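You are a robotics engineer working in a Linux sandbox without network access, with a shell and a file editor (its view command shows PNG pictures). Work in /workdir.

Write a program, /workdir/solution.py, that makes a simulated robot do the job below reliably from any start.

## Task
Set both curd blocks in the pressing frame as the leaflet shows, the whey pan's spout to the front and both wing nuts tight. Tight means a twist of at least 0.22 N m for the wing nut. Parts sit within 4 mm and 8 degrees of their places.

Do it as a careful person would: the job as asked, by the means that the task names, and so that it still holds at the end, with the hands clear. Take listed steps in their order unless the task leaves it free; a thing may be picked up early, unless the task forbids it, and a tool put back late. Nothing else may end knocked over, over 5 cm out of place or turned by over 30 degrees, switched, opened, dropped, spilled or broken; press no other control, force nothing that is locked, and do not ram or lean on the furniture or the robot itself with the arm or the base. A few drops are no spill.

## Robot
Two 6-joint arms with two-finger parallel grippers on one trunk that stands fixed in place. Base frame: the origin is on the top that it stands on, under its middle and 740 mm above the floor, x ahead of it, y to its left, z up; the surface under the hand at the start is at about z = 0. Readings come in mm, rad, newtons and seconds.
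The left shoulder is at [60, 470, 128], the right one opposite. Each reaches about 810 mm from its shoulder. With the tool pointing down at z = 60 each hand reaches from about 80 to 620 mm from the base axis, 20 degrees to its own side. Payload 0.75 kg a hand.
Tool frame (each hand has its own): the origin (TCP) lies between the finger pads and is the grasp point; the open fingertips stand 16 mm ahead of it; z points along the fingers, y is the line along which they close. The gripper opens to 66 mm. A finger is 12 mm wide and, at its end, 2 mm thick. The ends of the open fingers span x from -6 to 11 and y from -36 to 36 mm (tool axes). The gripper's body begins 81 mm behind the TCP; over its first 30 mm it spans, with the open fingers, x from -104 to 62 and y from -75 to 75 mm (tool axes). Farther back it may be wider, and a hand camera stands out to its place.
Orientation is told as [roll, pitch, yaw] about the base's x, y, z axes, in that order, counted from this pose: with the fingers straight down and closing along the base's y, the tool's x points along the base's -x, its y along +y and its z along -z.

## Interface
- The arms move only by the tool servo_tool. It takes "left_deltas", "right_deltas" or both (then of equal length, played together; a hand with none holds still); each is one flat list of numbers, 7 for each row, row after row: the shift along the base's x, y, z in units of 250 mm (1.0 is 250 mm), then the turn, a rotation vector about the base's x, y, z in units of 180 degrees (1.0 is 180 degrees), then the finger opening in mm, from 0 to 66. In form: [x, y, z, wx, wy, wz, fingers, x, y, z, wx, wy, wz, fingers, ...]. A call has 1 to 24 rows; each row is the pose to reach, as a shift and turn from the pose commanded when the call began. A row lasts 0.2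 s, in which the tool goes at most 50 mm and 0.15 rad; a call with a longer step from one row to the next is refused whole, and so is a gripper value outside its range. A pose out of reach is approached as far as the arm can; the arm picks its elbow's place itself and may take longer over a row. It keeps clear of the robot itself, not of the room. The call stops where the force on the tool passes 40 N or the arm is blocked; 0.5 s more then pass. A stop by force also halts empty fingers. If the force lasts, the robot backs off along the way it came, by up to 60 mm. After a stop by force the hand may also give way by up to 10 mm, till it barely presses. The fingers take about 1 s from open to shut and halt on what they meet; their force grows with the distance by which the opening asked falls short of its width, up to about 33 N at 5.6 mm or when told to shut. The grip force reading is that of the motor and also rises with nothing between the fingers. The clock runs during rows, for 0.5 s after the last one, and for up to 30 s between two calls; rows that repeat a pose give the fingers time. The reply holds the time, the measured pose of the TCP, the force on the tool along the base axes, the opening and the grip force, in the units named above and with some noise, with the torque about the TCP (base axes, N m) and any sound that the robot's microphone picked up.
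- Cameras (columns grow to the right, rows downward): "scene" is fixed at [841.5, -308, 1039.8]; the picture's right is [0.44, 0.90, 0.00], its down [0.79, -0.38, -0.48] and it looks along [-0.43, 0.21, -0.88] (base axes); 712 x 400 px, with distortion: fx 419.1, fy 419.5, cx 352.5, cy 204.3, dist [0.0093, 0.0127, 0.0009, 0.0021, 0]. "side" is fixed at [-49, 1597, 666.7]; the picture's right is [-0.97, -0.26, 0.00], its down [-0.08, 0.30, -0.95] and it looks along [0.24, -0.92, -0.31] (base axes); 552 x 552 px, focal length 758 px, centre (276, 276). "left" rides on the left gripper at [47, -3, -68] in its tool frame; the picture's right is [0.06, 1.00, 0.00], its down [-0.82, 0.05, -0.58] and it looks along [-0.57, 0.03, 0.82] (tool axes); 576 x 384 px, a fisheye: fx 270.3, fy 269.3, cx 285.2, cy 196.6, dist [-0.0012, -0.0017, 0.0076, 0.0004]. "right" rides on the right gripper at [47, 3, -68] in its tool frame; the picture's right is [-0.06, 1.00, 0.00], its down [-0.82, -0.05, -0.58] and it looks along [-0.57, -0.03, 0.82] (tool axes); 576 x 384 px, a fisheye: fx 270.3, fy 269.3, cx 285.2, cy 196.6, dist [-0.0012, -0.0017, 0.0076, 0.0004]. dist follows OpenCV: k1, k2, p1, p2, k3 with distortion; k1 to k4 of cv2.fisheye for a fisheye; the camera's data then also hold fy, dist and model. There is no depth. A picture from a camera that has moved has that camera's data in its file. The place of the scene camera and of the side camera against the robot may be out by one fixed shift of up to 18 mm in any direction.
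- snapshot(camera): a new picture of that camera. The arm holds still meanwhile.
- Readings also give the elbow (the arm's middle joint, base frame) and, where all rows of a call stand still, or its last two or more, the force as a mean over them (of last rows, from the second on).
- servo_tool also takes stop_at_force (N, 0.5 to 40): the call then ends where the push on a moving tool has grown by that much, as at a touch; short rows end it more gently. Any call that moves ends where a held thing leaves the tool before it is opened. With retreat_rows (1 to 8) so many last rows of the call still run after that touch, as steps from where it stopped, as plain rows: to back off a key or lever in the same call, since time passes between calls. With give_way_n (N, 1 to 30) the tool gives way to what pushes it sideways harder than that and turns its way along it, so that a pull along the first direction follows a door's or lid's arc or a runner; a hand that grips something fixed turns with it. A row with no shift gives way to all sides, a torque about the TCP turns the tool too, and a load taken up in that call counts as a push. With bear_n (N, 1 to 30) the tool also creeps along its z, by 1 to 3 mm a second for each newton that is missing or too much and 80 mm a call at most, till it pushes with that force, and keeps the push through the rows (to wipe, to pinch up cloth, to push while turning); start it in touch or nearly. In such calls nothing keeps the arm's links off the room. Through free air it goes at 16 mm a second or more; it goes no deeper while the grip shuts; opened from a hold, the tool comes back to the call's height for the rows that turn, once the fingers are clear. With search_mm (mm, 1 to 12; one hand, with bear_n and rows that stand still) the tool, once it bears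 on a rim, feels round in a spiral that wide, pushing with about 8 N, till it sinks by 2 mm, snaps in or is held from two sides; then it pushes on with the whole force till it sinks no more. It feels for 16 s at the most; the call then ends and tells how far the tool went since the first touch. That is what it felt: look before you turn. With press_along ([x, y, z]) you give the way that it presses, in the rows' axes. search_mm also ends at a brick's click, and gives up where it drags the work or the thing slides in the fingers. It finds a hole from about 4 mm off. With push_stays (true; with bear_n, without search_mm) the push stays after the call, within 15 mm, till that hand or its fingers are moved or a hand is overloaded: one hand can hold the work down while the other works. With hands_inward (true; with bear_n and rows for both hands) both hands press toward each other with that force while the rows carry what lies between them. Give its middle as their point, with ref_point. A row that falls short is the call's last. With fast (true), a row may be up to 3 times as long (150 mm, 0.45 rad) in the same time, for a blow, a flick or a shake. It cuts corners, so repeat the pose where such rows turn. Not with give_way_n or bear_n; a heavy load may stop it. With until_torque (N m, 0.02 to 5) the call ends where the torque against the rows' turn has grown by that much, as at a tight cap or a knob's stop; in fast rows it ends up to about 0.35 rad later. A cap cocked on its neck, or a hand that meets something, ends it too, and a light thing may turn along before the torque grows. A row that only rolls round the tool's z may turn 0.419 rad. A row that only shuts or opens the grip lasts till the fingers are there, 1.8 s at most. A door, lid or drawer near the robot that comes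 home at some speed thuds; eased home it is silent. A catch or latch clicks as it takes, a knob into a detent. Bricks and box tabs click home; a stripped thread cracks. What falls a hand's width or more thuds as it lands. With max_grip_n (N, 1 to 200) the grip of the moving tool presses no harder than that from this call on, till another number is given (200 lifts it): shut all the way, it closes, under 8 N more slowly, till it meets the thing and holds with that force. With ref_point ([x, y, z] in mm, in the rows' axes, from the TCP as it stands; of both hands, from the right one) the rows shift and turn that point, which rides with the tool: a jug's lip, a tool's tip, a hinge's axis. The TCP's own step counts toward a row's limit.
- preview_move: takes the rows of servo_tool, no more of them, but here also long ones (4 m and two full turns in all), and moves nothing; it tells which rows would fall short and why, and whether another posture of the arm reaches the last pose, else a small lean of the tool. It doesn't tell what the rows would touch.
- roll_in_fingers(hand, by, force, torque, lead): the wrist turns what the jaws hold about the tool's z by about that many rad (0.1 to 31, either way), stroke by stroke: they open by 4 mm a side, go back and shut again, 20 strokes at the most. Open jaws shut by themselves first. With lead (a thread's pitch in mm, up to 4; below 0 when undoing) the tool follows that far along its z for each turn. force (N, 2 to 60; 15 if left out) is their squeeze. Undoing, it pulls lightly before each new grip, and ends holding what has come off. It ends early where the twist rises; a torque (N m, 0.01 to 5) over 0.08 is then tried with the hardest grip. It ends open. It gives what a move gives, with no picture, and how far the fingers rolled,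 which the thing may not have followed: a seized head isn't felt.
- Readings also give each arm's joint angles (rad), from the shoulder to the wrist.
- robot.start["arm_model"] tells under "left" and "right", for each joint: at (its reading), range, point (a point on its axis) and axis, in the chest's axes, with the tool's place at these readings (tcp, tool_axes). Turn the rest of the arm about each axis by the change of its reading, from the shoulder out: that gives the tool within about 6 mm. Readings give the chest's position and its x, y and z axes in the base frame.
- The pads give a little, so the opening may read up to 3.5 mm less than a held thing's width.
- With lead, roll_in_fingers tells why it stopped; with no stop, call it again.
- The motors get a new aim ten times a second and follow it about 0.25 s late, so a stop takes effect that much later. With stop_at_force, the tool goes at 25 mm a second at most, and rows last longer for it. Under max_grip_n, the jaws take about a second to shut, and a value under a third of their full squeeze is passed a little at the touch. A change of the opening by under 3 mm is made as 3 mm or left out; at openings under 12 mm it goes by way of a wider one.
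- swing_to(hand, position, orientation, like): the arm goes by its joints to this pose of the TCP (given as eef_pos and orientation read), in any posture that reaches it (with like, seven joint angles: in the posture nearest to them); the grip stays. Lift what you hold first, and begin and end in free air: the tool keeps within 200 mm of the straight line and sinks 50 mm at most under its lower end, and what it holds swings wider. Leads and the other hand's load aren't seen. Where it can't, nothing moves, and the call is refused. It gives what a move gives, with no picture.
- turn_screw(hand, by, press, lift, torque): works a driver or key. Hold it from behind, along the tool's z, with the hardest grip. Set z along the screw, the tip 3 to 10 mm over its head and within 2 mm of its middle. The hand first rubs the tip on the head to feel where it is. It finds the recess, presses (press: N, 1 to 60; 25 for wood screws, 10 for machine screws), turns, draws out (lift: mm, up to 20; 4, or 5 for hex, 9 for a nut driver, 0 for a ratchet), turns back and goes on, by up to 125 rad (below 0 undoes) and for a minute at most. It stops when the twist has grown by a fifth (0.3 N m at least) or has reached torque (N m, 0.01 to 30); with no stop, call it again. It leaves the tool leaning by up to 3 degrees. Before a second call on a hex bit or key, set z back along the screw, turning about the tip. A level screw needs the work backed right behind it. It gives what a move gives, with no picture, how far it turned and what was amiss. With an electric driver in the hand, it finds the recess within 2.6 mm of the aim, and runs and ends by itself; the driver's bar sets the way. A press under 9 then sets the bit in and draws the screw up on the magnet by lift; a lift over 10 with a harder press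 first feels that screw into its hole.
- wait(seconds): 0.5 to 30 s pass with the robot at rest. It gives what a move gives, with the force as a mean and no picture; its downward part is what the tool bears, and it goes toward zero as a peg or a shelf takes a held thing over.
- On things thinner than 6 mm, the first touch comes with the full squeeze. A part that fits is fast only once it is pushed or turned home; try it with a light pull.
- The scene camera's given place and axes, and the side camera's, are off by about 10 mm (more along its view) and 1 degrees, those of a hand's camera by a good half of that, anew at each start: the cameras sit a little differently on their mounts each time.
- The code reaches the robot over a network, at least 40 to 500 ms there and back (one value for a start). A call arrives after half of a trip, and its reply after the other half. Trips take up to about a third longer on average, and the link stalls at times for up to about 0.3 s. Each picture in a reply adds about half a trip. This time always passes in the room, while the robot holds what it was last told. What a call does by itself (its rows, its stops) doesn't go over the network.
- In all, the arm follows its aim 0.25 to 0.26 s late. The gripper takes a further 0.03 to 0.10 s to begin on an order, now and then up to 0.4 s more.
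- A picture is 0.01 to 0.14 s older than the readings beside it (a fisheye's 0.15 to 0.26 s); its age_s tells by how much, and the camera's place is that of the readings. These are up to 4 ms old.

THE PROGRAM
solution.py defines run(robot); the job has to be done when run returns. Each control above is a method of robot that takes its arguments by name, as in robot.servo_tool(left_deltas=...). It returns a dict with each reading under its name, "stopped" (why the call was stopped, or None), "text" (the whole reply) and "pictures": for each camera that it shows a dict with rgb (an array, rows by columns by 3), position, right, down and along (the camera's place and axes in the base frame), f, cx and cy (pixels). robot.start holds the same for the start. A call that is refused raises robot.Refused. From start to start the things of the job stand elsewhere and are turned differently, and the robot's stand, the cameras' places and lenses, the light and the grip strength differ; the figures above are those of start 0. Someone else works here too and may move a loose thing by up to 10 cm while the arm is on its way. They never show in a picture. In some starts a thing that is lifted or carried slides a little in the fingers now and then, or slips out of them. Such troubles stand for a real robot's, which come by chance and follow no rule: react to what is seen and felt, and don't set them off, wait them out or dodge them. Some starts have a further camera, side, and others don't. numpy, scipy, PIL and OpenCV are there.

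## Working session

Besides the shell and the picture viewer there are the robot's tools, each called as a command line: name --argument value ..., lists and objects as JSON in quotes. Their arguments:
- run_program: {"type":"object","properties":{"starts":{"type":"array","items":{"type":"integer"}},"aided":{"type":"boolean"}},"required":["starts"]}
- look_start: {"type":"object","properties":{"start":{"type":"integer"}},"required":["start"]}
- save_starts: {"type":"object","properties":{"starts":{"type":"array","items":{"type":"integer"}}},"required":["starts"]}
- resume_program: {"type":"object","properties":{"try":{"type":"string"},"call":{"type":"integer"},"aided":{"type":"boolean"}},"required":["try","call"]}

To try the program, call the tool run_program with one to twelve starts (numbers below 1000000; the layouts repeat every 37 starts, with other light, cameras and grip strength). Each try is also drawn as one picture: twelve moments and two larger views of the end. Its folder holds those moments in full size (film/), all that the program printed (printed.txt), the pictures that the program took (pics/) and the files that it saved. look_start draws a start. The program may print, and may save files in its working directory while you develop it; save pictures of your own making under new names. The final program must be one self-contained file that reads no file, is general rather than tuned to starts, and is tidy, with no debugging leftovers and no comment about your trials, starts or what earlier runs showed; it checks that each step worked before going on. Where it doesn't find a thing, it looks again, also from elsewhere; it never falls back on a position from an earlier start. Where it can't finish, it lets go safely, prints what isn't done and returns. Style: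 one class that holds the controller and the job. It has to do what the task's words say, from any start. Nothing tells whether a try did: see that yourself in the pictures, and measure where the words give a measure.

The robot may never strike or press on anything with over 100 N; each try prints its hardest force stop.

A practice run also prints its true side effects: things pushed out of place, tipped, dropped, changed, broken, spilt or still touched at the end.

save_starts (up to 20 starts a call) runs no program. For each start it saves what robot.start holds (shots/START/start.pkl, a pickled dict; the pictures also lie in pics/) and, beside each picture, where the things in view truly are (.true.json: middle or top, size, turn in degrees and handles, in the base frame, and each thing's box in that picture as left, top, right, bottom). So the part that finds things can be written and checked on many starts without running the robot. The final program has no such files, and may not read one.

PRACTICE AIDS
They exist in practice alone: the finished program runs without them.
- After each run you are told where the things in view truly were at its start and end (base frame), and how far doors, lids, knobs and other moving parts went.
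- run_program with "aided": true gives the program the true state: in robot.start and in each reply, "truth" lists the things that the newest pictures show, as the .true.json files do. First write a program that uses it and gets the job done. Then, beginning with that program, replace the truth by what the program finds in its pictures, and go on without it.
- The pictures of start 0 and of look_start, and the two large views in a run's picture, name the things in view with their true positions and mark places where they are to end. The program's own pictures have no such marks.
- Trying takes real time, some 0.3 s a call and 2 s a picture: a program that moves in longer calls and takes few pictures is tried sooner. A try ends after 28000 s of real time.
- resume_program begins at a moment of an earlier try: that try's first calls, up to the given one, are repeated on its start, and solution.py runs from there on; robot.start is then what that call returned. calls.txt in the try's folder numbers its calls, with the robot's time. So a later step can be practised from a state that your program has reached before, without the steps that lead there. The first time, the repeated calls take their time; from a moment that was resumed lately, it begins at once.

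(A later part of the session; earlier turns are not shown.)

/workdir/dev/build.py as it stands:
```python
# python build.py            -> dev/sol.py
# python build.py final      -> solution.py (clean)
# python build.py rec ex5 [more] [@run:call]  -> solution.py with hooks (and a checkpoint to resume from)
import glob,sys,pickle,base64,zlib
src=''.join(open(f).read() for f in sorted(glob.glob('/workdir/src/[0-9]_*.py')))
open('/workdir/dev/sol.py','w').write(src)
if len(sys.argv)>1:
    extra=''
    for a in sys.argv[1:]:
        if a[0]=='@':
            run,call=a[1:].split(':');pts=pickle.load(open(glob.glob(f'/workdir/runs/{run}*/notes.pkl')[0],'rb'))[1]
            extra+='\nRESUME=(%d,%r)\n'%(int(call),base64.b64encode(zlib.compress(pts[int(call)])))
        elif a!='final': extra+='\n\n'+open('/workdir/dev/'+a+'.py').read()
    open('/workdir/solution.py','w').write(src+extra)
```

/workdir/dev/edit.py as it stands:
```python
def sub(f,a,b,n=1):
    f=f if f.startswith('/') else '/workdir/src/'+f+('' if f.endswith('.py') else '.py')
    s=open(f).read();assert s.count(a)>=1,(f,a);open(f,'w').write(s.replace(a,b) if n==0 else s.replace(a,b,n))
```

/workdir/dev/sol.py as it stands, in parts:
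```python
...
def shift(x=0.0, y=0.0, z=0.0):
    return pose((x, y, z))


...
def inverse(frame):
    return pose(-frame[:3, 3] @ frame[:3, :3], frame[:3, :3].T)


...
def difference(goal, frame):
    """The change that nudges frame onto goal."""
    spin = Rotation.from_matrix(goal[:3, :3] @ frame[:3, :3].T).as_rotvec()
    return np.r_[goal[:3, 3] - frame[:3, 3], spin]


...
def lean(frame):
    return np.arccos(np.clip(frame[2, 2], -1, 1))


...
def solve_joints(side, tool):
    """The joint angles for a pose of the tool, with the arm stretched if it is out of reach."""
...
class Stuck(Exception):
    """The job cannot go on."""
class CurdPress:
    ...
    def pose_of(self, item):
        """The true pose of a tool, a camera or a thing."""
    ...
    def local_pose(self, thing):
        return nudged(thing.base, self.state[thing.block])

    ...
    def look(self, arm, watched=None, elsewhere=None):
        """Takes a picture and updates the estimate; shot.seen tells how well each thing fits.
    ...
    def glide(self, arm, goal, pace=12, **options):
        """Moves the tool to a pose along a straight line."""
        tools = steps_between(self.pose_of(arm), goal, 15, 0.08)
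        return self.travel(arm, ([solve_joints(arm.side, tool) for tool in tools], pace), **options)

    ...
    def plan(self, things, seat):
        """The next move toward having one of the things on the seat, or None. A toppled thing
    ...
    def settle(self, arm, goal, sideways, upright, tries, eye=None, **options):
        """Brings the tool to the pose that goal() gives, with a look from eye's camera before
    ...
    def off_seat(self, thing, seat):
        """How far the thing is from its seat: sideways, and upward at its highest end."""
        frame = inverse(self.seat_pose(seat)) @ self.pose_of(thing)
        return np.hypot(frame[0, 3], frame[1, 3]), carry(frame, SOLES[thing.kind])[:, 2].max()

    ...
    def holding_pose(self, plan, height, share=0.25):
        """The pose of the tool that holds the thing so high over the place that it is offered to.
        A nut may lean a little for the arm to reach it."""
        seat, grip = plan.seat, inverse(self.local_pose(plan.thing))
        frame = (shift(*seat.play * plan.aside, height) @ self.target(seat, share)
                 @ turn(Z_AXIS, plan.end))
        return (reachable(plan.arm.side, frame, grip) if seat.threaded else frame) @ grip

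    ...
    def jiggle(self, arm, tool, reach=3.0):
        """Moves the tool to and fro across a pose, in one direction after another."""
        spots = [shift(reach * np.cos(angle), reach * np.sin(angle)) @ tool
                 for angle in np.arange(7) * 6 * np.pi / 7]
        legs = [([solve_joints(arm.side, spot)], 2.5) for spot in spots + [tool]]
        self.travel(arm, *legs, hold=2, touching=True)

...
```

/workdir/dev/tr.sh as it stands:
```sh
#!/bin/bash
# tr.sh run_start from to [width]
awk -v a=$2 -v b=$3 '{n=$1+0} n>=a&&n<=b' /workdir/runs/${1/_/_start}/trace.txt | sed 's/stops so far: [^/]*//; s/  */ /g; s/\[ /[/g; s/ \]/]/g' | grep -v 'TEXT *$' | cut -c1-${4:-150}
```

resume_program --try "035_start110" --call 434

```text
start 110: the program ran to its end; ended at 992 s after 160 calls; force stops 0; side effects: bp bar is still touched; picture: runs/036_start110/film.png
truly, at the start (base frame, mm): whey pan middle [175.0, 130.0, 9.0], turned -94.0 degrees; mould guide middle [325.0, 166.0, 15.0], turned -109.0 degrees; baby mould middle [460.0, -77.0, 33.0], turned 76.0 degrees; curd block middle [509.0, -245.0, 23.0], turned -114.0 degrees; mould follower middle [258.0, -247.0, 18.0], turned -172.0 degrees; press spring middle [296.0, -345.0, 20.0], turned 55.0 degrees; spring pad middle [168.0, 268.0, 9.0], turned -33.0 degrees; baby mould middle [291.0, -563.0, 33.0], turned 138.0 degrees; curd block middle [504.0, -414.0, 23.0], turned -118.0 degrees; mould follower middle [255.0, -48.0, 18.0], turned 91.0 degrees; press spring middle [429.0, -267.0, 20.0], turned 93.0 degrees; spring pad middle [299.0, 346.0, 9.0], turned -135.0 degrees; pressing bar middle [504.0, 197.0, 9.0], turned 91.0 degrees; wing nut middle [192.0, -198.0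, 13.0], turned -111.0 degrees; wing nut middle [224.0, -318.0, 13.0], turned -112.0 degrees; leaflet middle [676.0, -81.0, 133.0], turned -90.0 degrees
truly, at the end (base frame, mm): whey pan middle [353.0, -89.0, 29.0], turned -90.0 degrees; mould guide middle [371.0, -90.0, 39.0], turned 90.0 degrees; baby mould middle [371.0, -139.0, 57.0], turned 76.0 degrees; curd block middle [369.0, -44.0, 51.0], turned -86.0 degrees; mould follower middle [372.0, -140.0, 92.0], turned 176.0 degrees; press spring middle [371.0, -42.0, 106.0], turned 87.0 degrees; spring pad middle [372.0, -140.0, 127.0], turned -174.0 degrees; baby mould middle [370.0, -43.0, 57.0], turned -148.0 degrees; curd block middle [372.0, -140.0, 51.0], turned -77.0 degrees; mould follower middle [370.0, -42.0, 92.0], turned 91.0 degrees; press spring middle [371.0, -140.0, 106.0], turned 139.0 degrees; spring pad middle [371.0, -41.0, 127.0], turned 136.0 degrees; pressing bar middle [369.0, -90.0, 156.0], turned 90.0 degrees; wing nut middle [192.0, -198.0, 13.0], turned -111.0 degrees; wing nut middle [224.0, -318.0, 13.0], turned -112.0 degrees; leaflet middle [676.0, -81.0, 133.0], turned -90.0 degrees
0 reach 2.0: 20.0 -> 13.5 lean 0.5 inhand [ 0.  -0.3 -0.3]
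1 reach 3.0: 14.6
2 reach 4.5: 20.4 -> 12.2 lean 0.3 inhand [ 0.1 -0.3 -0.4]
3 reach 2.0: 19.5 -> 16.9 lean 0.6 inhand [ 0.6  1.5 -1.3]
4 reach 3.0: 14.6
5 reach 4.5: 16.9 -> 10.8 lean 0.2 inhand [ 0.4  1.8 -0.9]
6 reach 2.0: 21.3 -> 22.2 lean 3.0 inhand [ 0.  -1.2 -0.9]
7 reach 3.0: 20.8 -> 21.9 lean 3.1 inhand [-0.3 -4.5 -0.8]
8 reach 4.5: 21.3 -> 11.0 lean 0.4 inhand [ 0.5 -4.7 -1.1]
9 reach 2.0: 21.6 -> 18.4 lean 3.0 inhand [ -0.5 -10.5  -1.8]
10 reach 3.0: 22.4 -> 21.8 lean 3.2 inhand [  0.3 -14.   -1.3]
11 reach 4.5: 18.3 -> 19.9 lean 4.4 inhand [  0.3 -15.2  -2.9]
Not done, as test. Not in place: bar, nut, nut. Wing nuts not tight: 2.
calls 594 cpu 37 12 0
```

```bash
cd /workdir/dev; export OPENBLAS_NUM_THREADS=1; cat > ex14.py <<'E'
class Dev(Dev):
    def pass_rim(s,plan,rim,eye):
        if plan.thing.kind!='bar' or rim>20: return super().pass_rim(plan,rim,eye)
        arm,thing,seat=plan.arm,plan.thing,plan.seat
        for k in range(15):
            a=k*2.4;plan.aside=2*np.array([np.cos(a),np.sin(a)]);reach,depth=((4.5,2.5),(4.5,4),(6,2.5))[k%3]
            s.glide(arm,s.holding_pose(plan,rim+4.5),6,hold=2,touching=True)
            s.settle(arm,lambda:s.holding_pose(plan,rim+4),0.7,2.5,2,eye,touching=True)
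            s.glide(arm,s.holding_pose(plan,rim-depth),4,hold=2,touching=True);s.look(eye,thing)
            z0=s.off_seat(thing,seat)[1];plan.aside=np.zeros(2);txt='%d reach %.1f depth %.1f: %.1f'%(k,reach,depth,z0)
            if z0>rim-1.5:
                s.jiggle(arm,s.holding_pose(plan,rim-depth),reach);s.look(eye,thing)
                txt+=' -> %.1f lean %.1f'%(s.off_seat(thing,seat)[1],np.degrees(lean(s.pose_of(thing))))
                s.glide(arm,s.holding_pose(plan,rim-6),4,hold=2,touching=True);s.look(eye,thing)
                txt+=' -> %.1f lean %.1f inhand %s'%(s.off_seat(thing,seat)[1],np.degrees(lean(s.pose_of(thing))),-np.degrees(difference(s.local_pose(thing),inverse(arm.grip.tool))[3:]))
            print(txt)
        raise Stuck('test')
    def stand_back(s,arm): pass
E
python build.py rec ex5 ex14 @035_start110:434
```

```text
(no output)
```

resume_program --try "035_start110" --call 434

```text
start 110: the program ran to its end; ended at 1090 s after 214 calls; force stops 0; side effects: bp bar is still touched; picture: runs/037_start110/film.png
truly, at the start (base frame, mm): whey pan middle [175.0, 130.0, 9.0], turned -94.0 degrees; mould guide middle [325.0, 166.0, 15.0], turned -109.0 degrees; baby mould middle [460.0, -77.0, 33.0], turned 76.0 degrees; curd block middle [509.0, -245.0, 23.0], turned -114.0 degrees; mould follower middle [258.0, -247.0, 18.0], turned -172.0 degrees; press spring middle [296.0, -345.0, 20.0], turned 55.0 degrees; spring pad middle [168.0, 268.0, 9.0], turned -33.0 degrees; baby mould middle [291.0, -563.0, 33.0], turned 138.0 degrees; curd block middle [504.0, -414.0, 23.0], turned -118.0 degrees; mould follower middle [255.0, -48.0, 18.0], turned 91.0 degrees; press spring middle [429.0, -267.0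, 20.0], turned 93.0 degrees; spring pad middle [299.0, 346.0, 9.0], turned -135.0 degrees; pressing bar middle [504.0, 197.0, 9.0], turned 91.0 degrees; wing nut middle [192.0, -198.0, 13.0], turned -111.0 degrees; wing nut middle [224.0, -318.0, 13.0], turned -112.0 degrees; leaflet middle [676.0, -81.0, 133.0], turned -90.0 degrees
truly, at the end (base frame, mm): whey pan middle [353.0, -89.0, 29.0], turned -90.0 degrees; mould guide middle [371.0, -90.0, 39.0], turned 90.0 degrees; baby mould middle [371.0, -139.0, 57.0], turned 76.0 degrees; mould follower middle [372.0, -140.0, 92.0], turned 176.0 degrees; press spring middle [371.0, -42.0, 106.0], turned 87.0 degrees; spring pad middle [372.0, -140.0, 127.0], turned -174.0 degrees; baby mould middle [370.0, -43.0, 57.0], turned -148.0 degrees; mould follower middle [370.0, -42.0, 92.0], turned 91.0 degrees; press spring middle [371.0, -140.0, 106.0], turned 139.0 degrees; spring pad middle [371.0, -41.0, 127.0], turned 136.0 degrees; pressing bar middle [370.0, -90.0, 156.0], turned 90.0 degrees; wing nut middle [192.0, -198.0, 13.0], turned -111.0 degrees; wing nut middle [224.0, -318.0, 13.0], turned -112.0 degrees; leaflet middle [676.0, -81.0, 133.0], turned -90.0 degrees
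0 reach 4.5 depth 2.5: 19.8 -> 15.6 lean 0.2 -> 10.8 lean 0.4 inhand [-0.1 -0.1  0.1]
1 reach 4.5 depth 4.0: 17.2
2 reach 6.0 depth 2.5: 20.0 -> 15.6 lean 0.1 -> 15.9 lean 0.2 inhand [-0.1 -0.1  0. ]
3 reach 4.5 depth 2.5: 20.0 -> 15.9 lean 0.4 -> 11.9 lean 0.2 inhand [-0.1 -0.1 -0.1]
4 reach 4.5 depth 4.0: 20.9 -> 13.5 lean 0.2 -> 12.1 lean 0.1 inhand [-0.1 -0.1 -0.3]
5 reach 6.0 depth 2.5: 19.4 -> 15.7 lean 0.1 -> 12.6 lean 0.1 inhand [-0.1 -0.1 -0.3]
6 reach 4.5 depth 2.5: 21.1 -> 15.9 lean 0.1 -> 14.6 lean 0.2 inhand [-0.1 -0.1 -0.2]
7 reach 4.5 depth 4.0: 20.2 -> 14.3 lean 0.3 -> 12.7 lean 0.3 inhand [-0.1 -0.1 -0.3]
8 reach 6.0 depth 2.5: 20.7 -> 14.2 lean 0.1 -> 12.7 lean 0.1 inhand [-0.1 -0.2 -0.3]
9 reach 4.5 depth 2.5: 20.1 -> 15.0 lean 0.2 -> 11.1 lean 0.1 inhand [-0.1 -0.2 -0.4]
10 reach 4.5 depth 4.0: 20.1 -> 13.3 lean 0.6 -> 11.8 lean 0.4 inhand [-0.  -0.1 -0.7]
11 reach 6.0 depth 2.5: 20.8 -> 15.5 lean 0.7 -> 12.3 lean 0.2 inhand [ 0.  -2.4 -0.4]
12 reach 4.5 depth 2.5: 19.5 -> 16.9 lean 1.2 -> 11.2 lean 0.2 inhand [ 0.6 -4.3 -1. ]
13 reach 4.5 depth 4.0: 14.8
14 reach 6.0 depth 2.5: 21.0 -> 15.5 lean 0.4 -> 12.1 lean 0.1 inhand [ 0.6 -4.7 -0.9]
Not done, as test. Not in place: bar, nut, nut. Wing nuts not tight: 2.
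calls 648 cpu 46 12 0
```

```bash
cd /workdir/dev; export OPENBLAS_NUM_THREADS=1; cat > e1.py <<'E'
from edit import sub
sub('6_skills','''    def jiggle(self, arm, tool, reach=3.0):
        """Moves the tool to and fro across a pose, in one direction after another."""
        spots = [shift(reach * np.cos(angle), reach * np.sin(angle)) @ tool
                 for angle in np.arange(7) * 6 * np.pi / 7]
        legs = [([solve_joints(arm.side, spot)], 2.5) for spot in spots + [tool]]
''','''    def jiggle(self, arm, tool):
        """Moves the tool to a pose, and to and fro across it in one direction after another."""
        spots = [shift(JIGGLE * np.cos(angle), JIGGLE * np.sin(angle)) @ tool
                 for angle in np.arange(7) * 6 * np.pi / 7]
        legs = [([solve_joints(arm.side, spot)], 2.5) for spot in (tool, *spots, tool)]
''')
sub('6_skills',"""            for _ in range(2):
                self.glide(arm, self.holding_pose(plan, max(rim - 6, seat.drop)), 4, hold=2,""",
"""            for _ in range(2):
                if thing.kind == 'bar' and seat.on:
                    self.jiggle(arm, self.holding_pose(plan, rim - 3))
                self.glide(arm, self.holding_pose(plan, max(rim - 6, seat.drop)), 4, hold=2,""")
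sub('6_skills',"""                    self.look(eye, thing)
                    break
""","""                    self.look(eye, thing)
""")
sub('3_sight',"""(0, 1), (0, -1)])
""","""(0, 1), (0, -1)])

# The bar's holes catch on the studs; it is jiggled so far to each side while it rests there.
JIGGLE = 4.5
""")
E
python e1.py; ./tr.sh 035_110 357 434 150 | cut -d'|' -f1
```

```text
 357 look l pad sup 0.87 rel [0.2 0.3 -0.3] lean 0.1 yaw -0.0 
357 CHECKPOINT pad
357 TAKE pad left tilt 40 cost 1.9 lean 0 to 0 [172.1 269.2 -0.]
 360 look l pad sup 0.00 rel [-204.4 406. -118.1] lean 0.1 yaw 89.7 
 362 look l pad sup 0.61 rel [-203. 405.6 -118.1] lean 0.1 yaw 89.7 
 363 glide err [-0.2 -0.6 0.3] [-0.3 -0.1 0.] F [-1.3 3.8 0.9] w 48.8 
 364 glide err [0.7 -0.6 0.9] [-0.5 -0.1 0.2] F [0.4 -1. 2.5] w 48.8 
 365 glide err [0.3 0.1 -0.2] [-0.1 -0.1 0.3] F [1.3 -0.4 1.4] w 48.8 
 366 fingers 0 -> 32.7 F [0.5 -0.4 4.5]
 367 glide err [-1.3 -0.5 -0.9] [-0.2 -0.1 0.3] F [-0.2 0.5 -3.8] w 32.7 
 368 look l pad sup 0.69 rel [-204. 410. -90.4] lean 3.0 yaw -90.0 inhand [3.1 -0.1 -3.8] [-0.2 3.3 0.1] 
368 PUT [-18.9 17.7 -4.7 6.3]
 371 look l pad sup 0.80 rel [2.1 -4.9 96.1] lean 7.4 yaw -60.2 inhand [3.2 -0.1 -4.1] [-0.2 3.4 0.1] 
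 373 look l pad sup 0.98 rel [-1. 0.6 19.8] lean 0.5 yaw -60.0 inhand [3.1 -0.2 -4.] [-0.1 3.2 0.] 
 374 glide err [-0.1 0.7 -5.1] [0.5 0.4 -0.1] F [6.9 -13.1 1.7] w 32.7 
 375 look l pad sup 0.91 rel [-0.4 0.8 7.6] lean 0.8 yaw -60.1 inhand [2.9 -0.2 -3.7] [-0. 3. -0.] 
 376 glide err [-0.2 0.3 -3.7] [0.3 0.3 -0.1] F [7.2 -12.4 2.5] w 32.7 
 377 look l pad sup 0.88 rel [-0.6 0.4 8.3] lean 0.5 yaw -60.1 inhand [2.8 -0.2 -3.6] [-0. 2.9 -0.1] 
 378 glide err [-0.5 0.1 0.9] [0.1 0.1 -0.1] F [1.5 -3.5 -1.3] w 32.7 
 379 look l pad sup 0.92 rel [-0.5 -0.1 12.8] lean 0.1 yaw -60.1 inhand [2.8 -0.2 -3.5] [-0. 2.9 -0.1] 
 380 glide err [-0.8 0.2 3.4] [-0.2 -0. -0.3] F [6.4 -11. 3.] w 32.7 
 381 look l pad sup 0.90 rel [-0.8 -0.1 5.6] lean 0.2 yaw -60.2 inhand [2.7 -0.3 -3.4] [0. 2.8 -0.1] 
 382 glide err [-0.6 -0.8 4.] [-0.5 -0.2 -0.3] F [1.5 -3.6 4.6] w 32.7 
 383 look l pad sup 0.90 rel [-0.5 -0.8 6.] lean 0.5 yaw -60.2 inhand [2.7 -0.3 -3.3] [0. 2.7 -0.1] 
 384 glide err [-0.6 1.1 0.2] [0.2 -0. -0.2] F [-5. 10.3 -2.] w 32.7 
 385 look l pad sup 0.90 rel [-1.1 1. 12.6] lean 0.2 yaw -60.2 inhand [2.6 -0.3 -3.3] [0. 2.7 -0.1] 
 386 glide err [0.4 0.4 -1.1] [0.2 0. 0.] F [-5.7 9.8 -1.9] w 32.7 
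 387 look l pad sup 0.88 rel [0.3 0.2 11.2] lean 0.2 yaw -60.0 inhand [2.6 -0.3 -3.2] [0. 2.6 -0.1] 
 388 glide err [-0.5 0. -0.1] [0.2 0.2 -0.] F [7.2 -10.8 1.4] w 32.7 
 389 look l pad sup 0.90 rel [-0.9 0.1 11.8] lean 0.3 yaw -60.0 inhand [2.5 -0.3 -3.1] [0. 2.5 -0.1] 
 390 glide err [1.1 1.1 0.3] [0.2 0.1 0.] F [2.2 -6.2 -0.8] w 32.7 
 391 look l pad sup 0.83 rel [0.6 1.1 12.3] lean 0.3 yaw -60.0 inhand [2.5 -0.2 -3.1] [0. 2.5 -0.1] 
 392 glide err [-0.3 1.3 1.2] [0.2 0.2 -0.] F [0.1 1.6 -3.2] w 32.7 
 393 look l pad sup 0.89 rel [-0.3 1. 13.2] lean 0.2 yaw -60.0 inhand [2.5 -0.2 -3.1] [0. 2.5 -0.1] 
 394 glide err [-0.8 -0.9 1.4] [-0.1 -0.1 -0.1] F [2.9 -4.4 2.3] w 32.7 
 395 look l pad sup 0.92 rel [-0.9 -1.1 13.4] lean 0.2 yaw -60.1 inhand [2.5 -0.2 -3.1] [0. 2.5 -0.1] 
 396 glide err [-0.8 0. -3.3] [0.1 0.3 0.1] F [-3.9 6.9 -1.7] w 32.7 
 397 look l pad sup 0.87 rel [-1.3 -0.1 8.6] lean 0.3 yaw -60.0 inhand [2.5 -0.2 -3.] [0. 2.5 -0.1] 
 398 glide err [-0.5 -0.5 3.9] [-0.3 -0.2 0.] F [5.4 -10.7 2.2] w 32.7 
 399 look l pad sup 0.86 rel [-0.5 -0.6 6.] lean 0.3 yaw -59.9 inhand [2.4 -0.3 -3.] [0. 2.4 -0.1] 
 400 glide err [-0.2 -0.6 3.7] [-0.5 -0.2 -0.1] F [-1.4 3.9 4.5] w 32.7 
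 401 look l pad sup 0.86 rel [-0.1 -0.9 5.9] lean 0.5 yaw -60.1 inhand [2.4 -0.3 -2.9] [0. 2.4 -0.1] 
 402 glide err [-0.5 0.3 -1.4] [-0.1 0.1 0.] F [-5.8 9. -1.6] w 32.7 
 403 look l pad sup 0.89 rel [-0.3 0.2 11.1] lean 0.1 yaw -59.9 inhand [2.4 -0.3 -2.9] [0. 2.4 -0.1] 
 404 glide err [-0.3 0.3 -1.7] [0.1 0.2 0.1] F [-5.6 10.8 -1.7] w 32.7 
 405 look l pad sup 0.93 rel [0. 0. 10.2] lean 0.2 yaw -59.9 inhand [2.4 -0.2 -2.9] [0. 2.3 -0.] 
 406 glide err [-0.2 0.4 -2.1] [0.1 0.1 0.1] F [-4.6 9. -2.6] w 32.7 
 407 look l pad sup 0.90 rel [0.5 0.3 10.] lean 0.1 yaw -59.8 inhand [2.4 -0.2 -2.9] [-0. 2.3 -0.] 
 408 glide err [0.7 0.3 3.6] [-0.4 -0. 0.] F [4.6 -10.1 4.5] w 32.7 
 409 look l pad sup 0.92 rel [1.2 0. 5.9] lean 0.4 yaw -60.0 inhand [2.4 -0.1 -2.8] [0. 2.3 -0.] 
 410 glide err [0.5 0.7 3.9] [-0.2 -0.1 -0.] F [-1.2 2.8 3.6] w 32.7 
 411 look l pad sup 0.91 rel [1.2 0.5 6.] lean 0.3 yaw -60.0 inhand [2.4 -0.1 -2.8] [0. 2.3 -0.] 
 412 glide err [-0.1 0.6 -1.5] [0.3 -0. 0.1] F [-4.4 10.6 -2.3] w 32.7 
 413 look l pad sup 0.88 rel [-1.2 0.6 10.8] lean 0.3 yaw -59.9 inhand [2.4 -0.1 -2.8] [0. 2.2 -0.] 
 414 glide err [0.5 -1. 3.7] [-0.3 -0.1 0.2] F [-2.2 4.7 -0.5] w 32.7 
 415 look l pad sup 0.92 rel [-0.3 -0.9 15.6] lean 0.3 yaw -59.8 inhand [2.4 -0.1 -2.8] [0. 2.2 -0.] 
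 416 glide err [0.6 0. -1.6] [0. 0.1 0.1] F [5.5 -11.2 1.9] w 32.7 
 417 look l pad sup 0.91 rel [-0.5 -0.2 10.6] lean 0.1 yaw -59.9 inhand [2.4 -0.2 -2.8] [0. 2.2 -0.] 
 418 glide err [-0.3 0.2 -0.7] [0.1 -0.1 -0.1] F [2.1 -4.6 -0.9] w 32.7 
 419 look l pad sup 0.91 rel [-1.5 0.4 11.1] lean 0.2 yaw -60.1 inhand [2.4 -0.1 -2.8] [0. 2.2 -0.] 
 420 glide err [0.1 0.1 6.4] [-0.2 -0. 0.1] F [-2.9 7.8 -3.] w 32.7 
 421 look l pad sup 0.94 rel [-1. 0.1 18.4] lean 0.2 yaw -59.8 inhand [2.4 -0.1 -2.8] [0. 2.2 -0.1] 
 422 glide err [-0.1 -0.3 -2.8] [0.2 0. -0.] F [-1. 3.9 1.2] w 32.7 
 423 look l pad sup 0.93 rel [-1.2 -0.3 9.4] lean 0.2 yaw -60.0 inhand [2.4 -0.1 -2.8] [0. 2.2 -0.] 
 424 glide err [0. 0.7 -1.5] [0.1 0.2 0.2] F [5.8 -11.2 1.3] w 32.7 
 425 look l pad sup 0.90 rel [-1.2 0.7 10.4] lean 0.2 yaw -59.8 inhand [2.4 -0.1 -2.8] [0. 2.2 -0.] 
 426 glide err [-0.3 -0.1 3.9] [-0.1 -0.3 -0.2] F [5.7 -11.2 2.2] w 32.7 
 427 look l pad sup 0.92 rel [-0.8 -0. 6.] lean 0.3 yaw -60.2 inhand [2.4 -0.1 -2.7] [-0. 2.1 -0.] 
 428 glide err [0.1 -0.8 3.] [-0.5 -0.4 -0.2] F [-4. 6.9 3.9] w 32.7 
 429 look l pad sup 0.89 rel [-0.6 -0.8 5.1] lean 0.6 yaw -60.2 inhand [2.3 -0.2 -2.7] [-0. 2.1 -0.] 
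 430 glide err [-0.4 0.3 4.3] [-0. -0.1 0.] F [-1.5 2.2 2.4] w 32.7 
 431 glide err [-0.2 -0.6 -0.1] [-0.4 -0.2 -0.] F [1.9 -4.2 4.9] w 32.7 
 432 fingers 49 -> 48.7 F [-1.3 2.8 0.7]
 433 glide err [0.2 0.7 -2.] [0.4 -0. 0.2] F [-6.2 10.3 -3.5] w 48.7 
 434 look l pad sup 0.99 rel [0.5 -1.5 -0.1] lean 0.5 yaw 0.0 
434 CHECKPOINT bar
434 TAKE bar left tilt 40 cost 2.1 lean 0 to 0 [509.7 199.6 0.1]
```

```bash
cd /workdir/dev; export OPENBLAS_NUM_THREADS=1; python build.py; python look.py 035_110 360 362 368 381 cols=2 s=1.3
```

```text
(no output)
```

View /workdir/tmp/look.png

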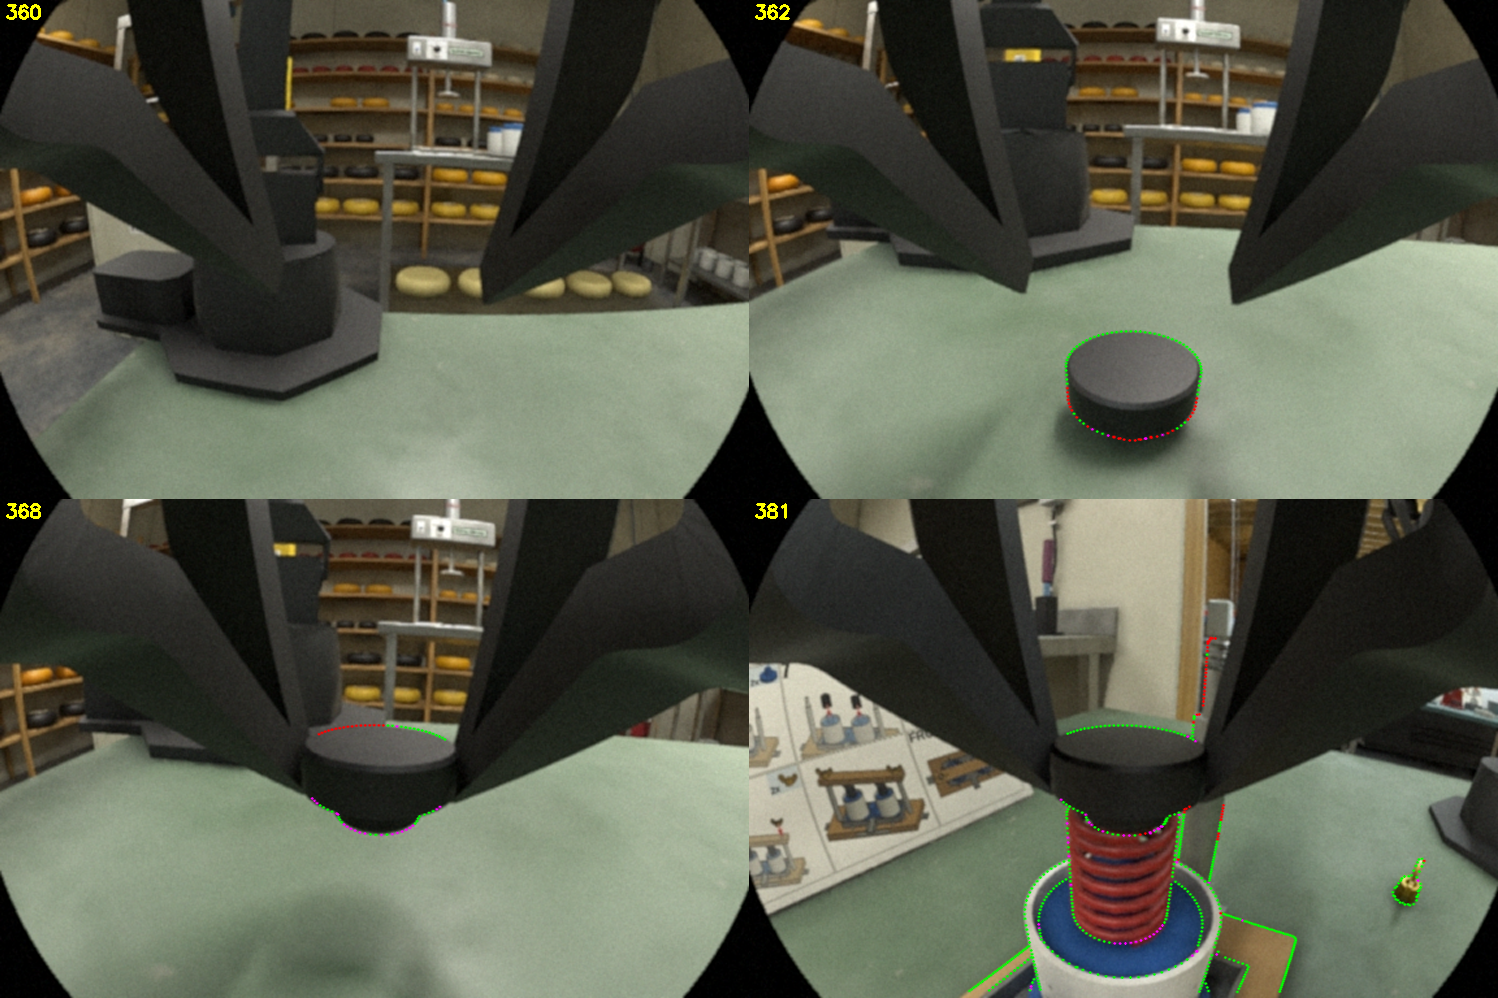

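```bash
cd /workdir/dev; python build.py rec ex5
```

```text
(no output)
```

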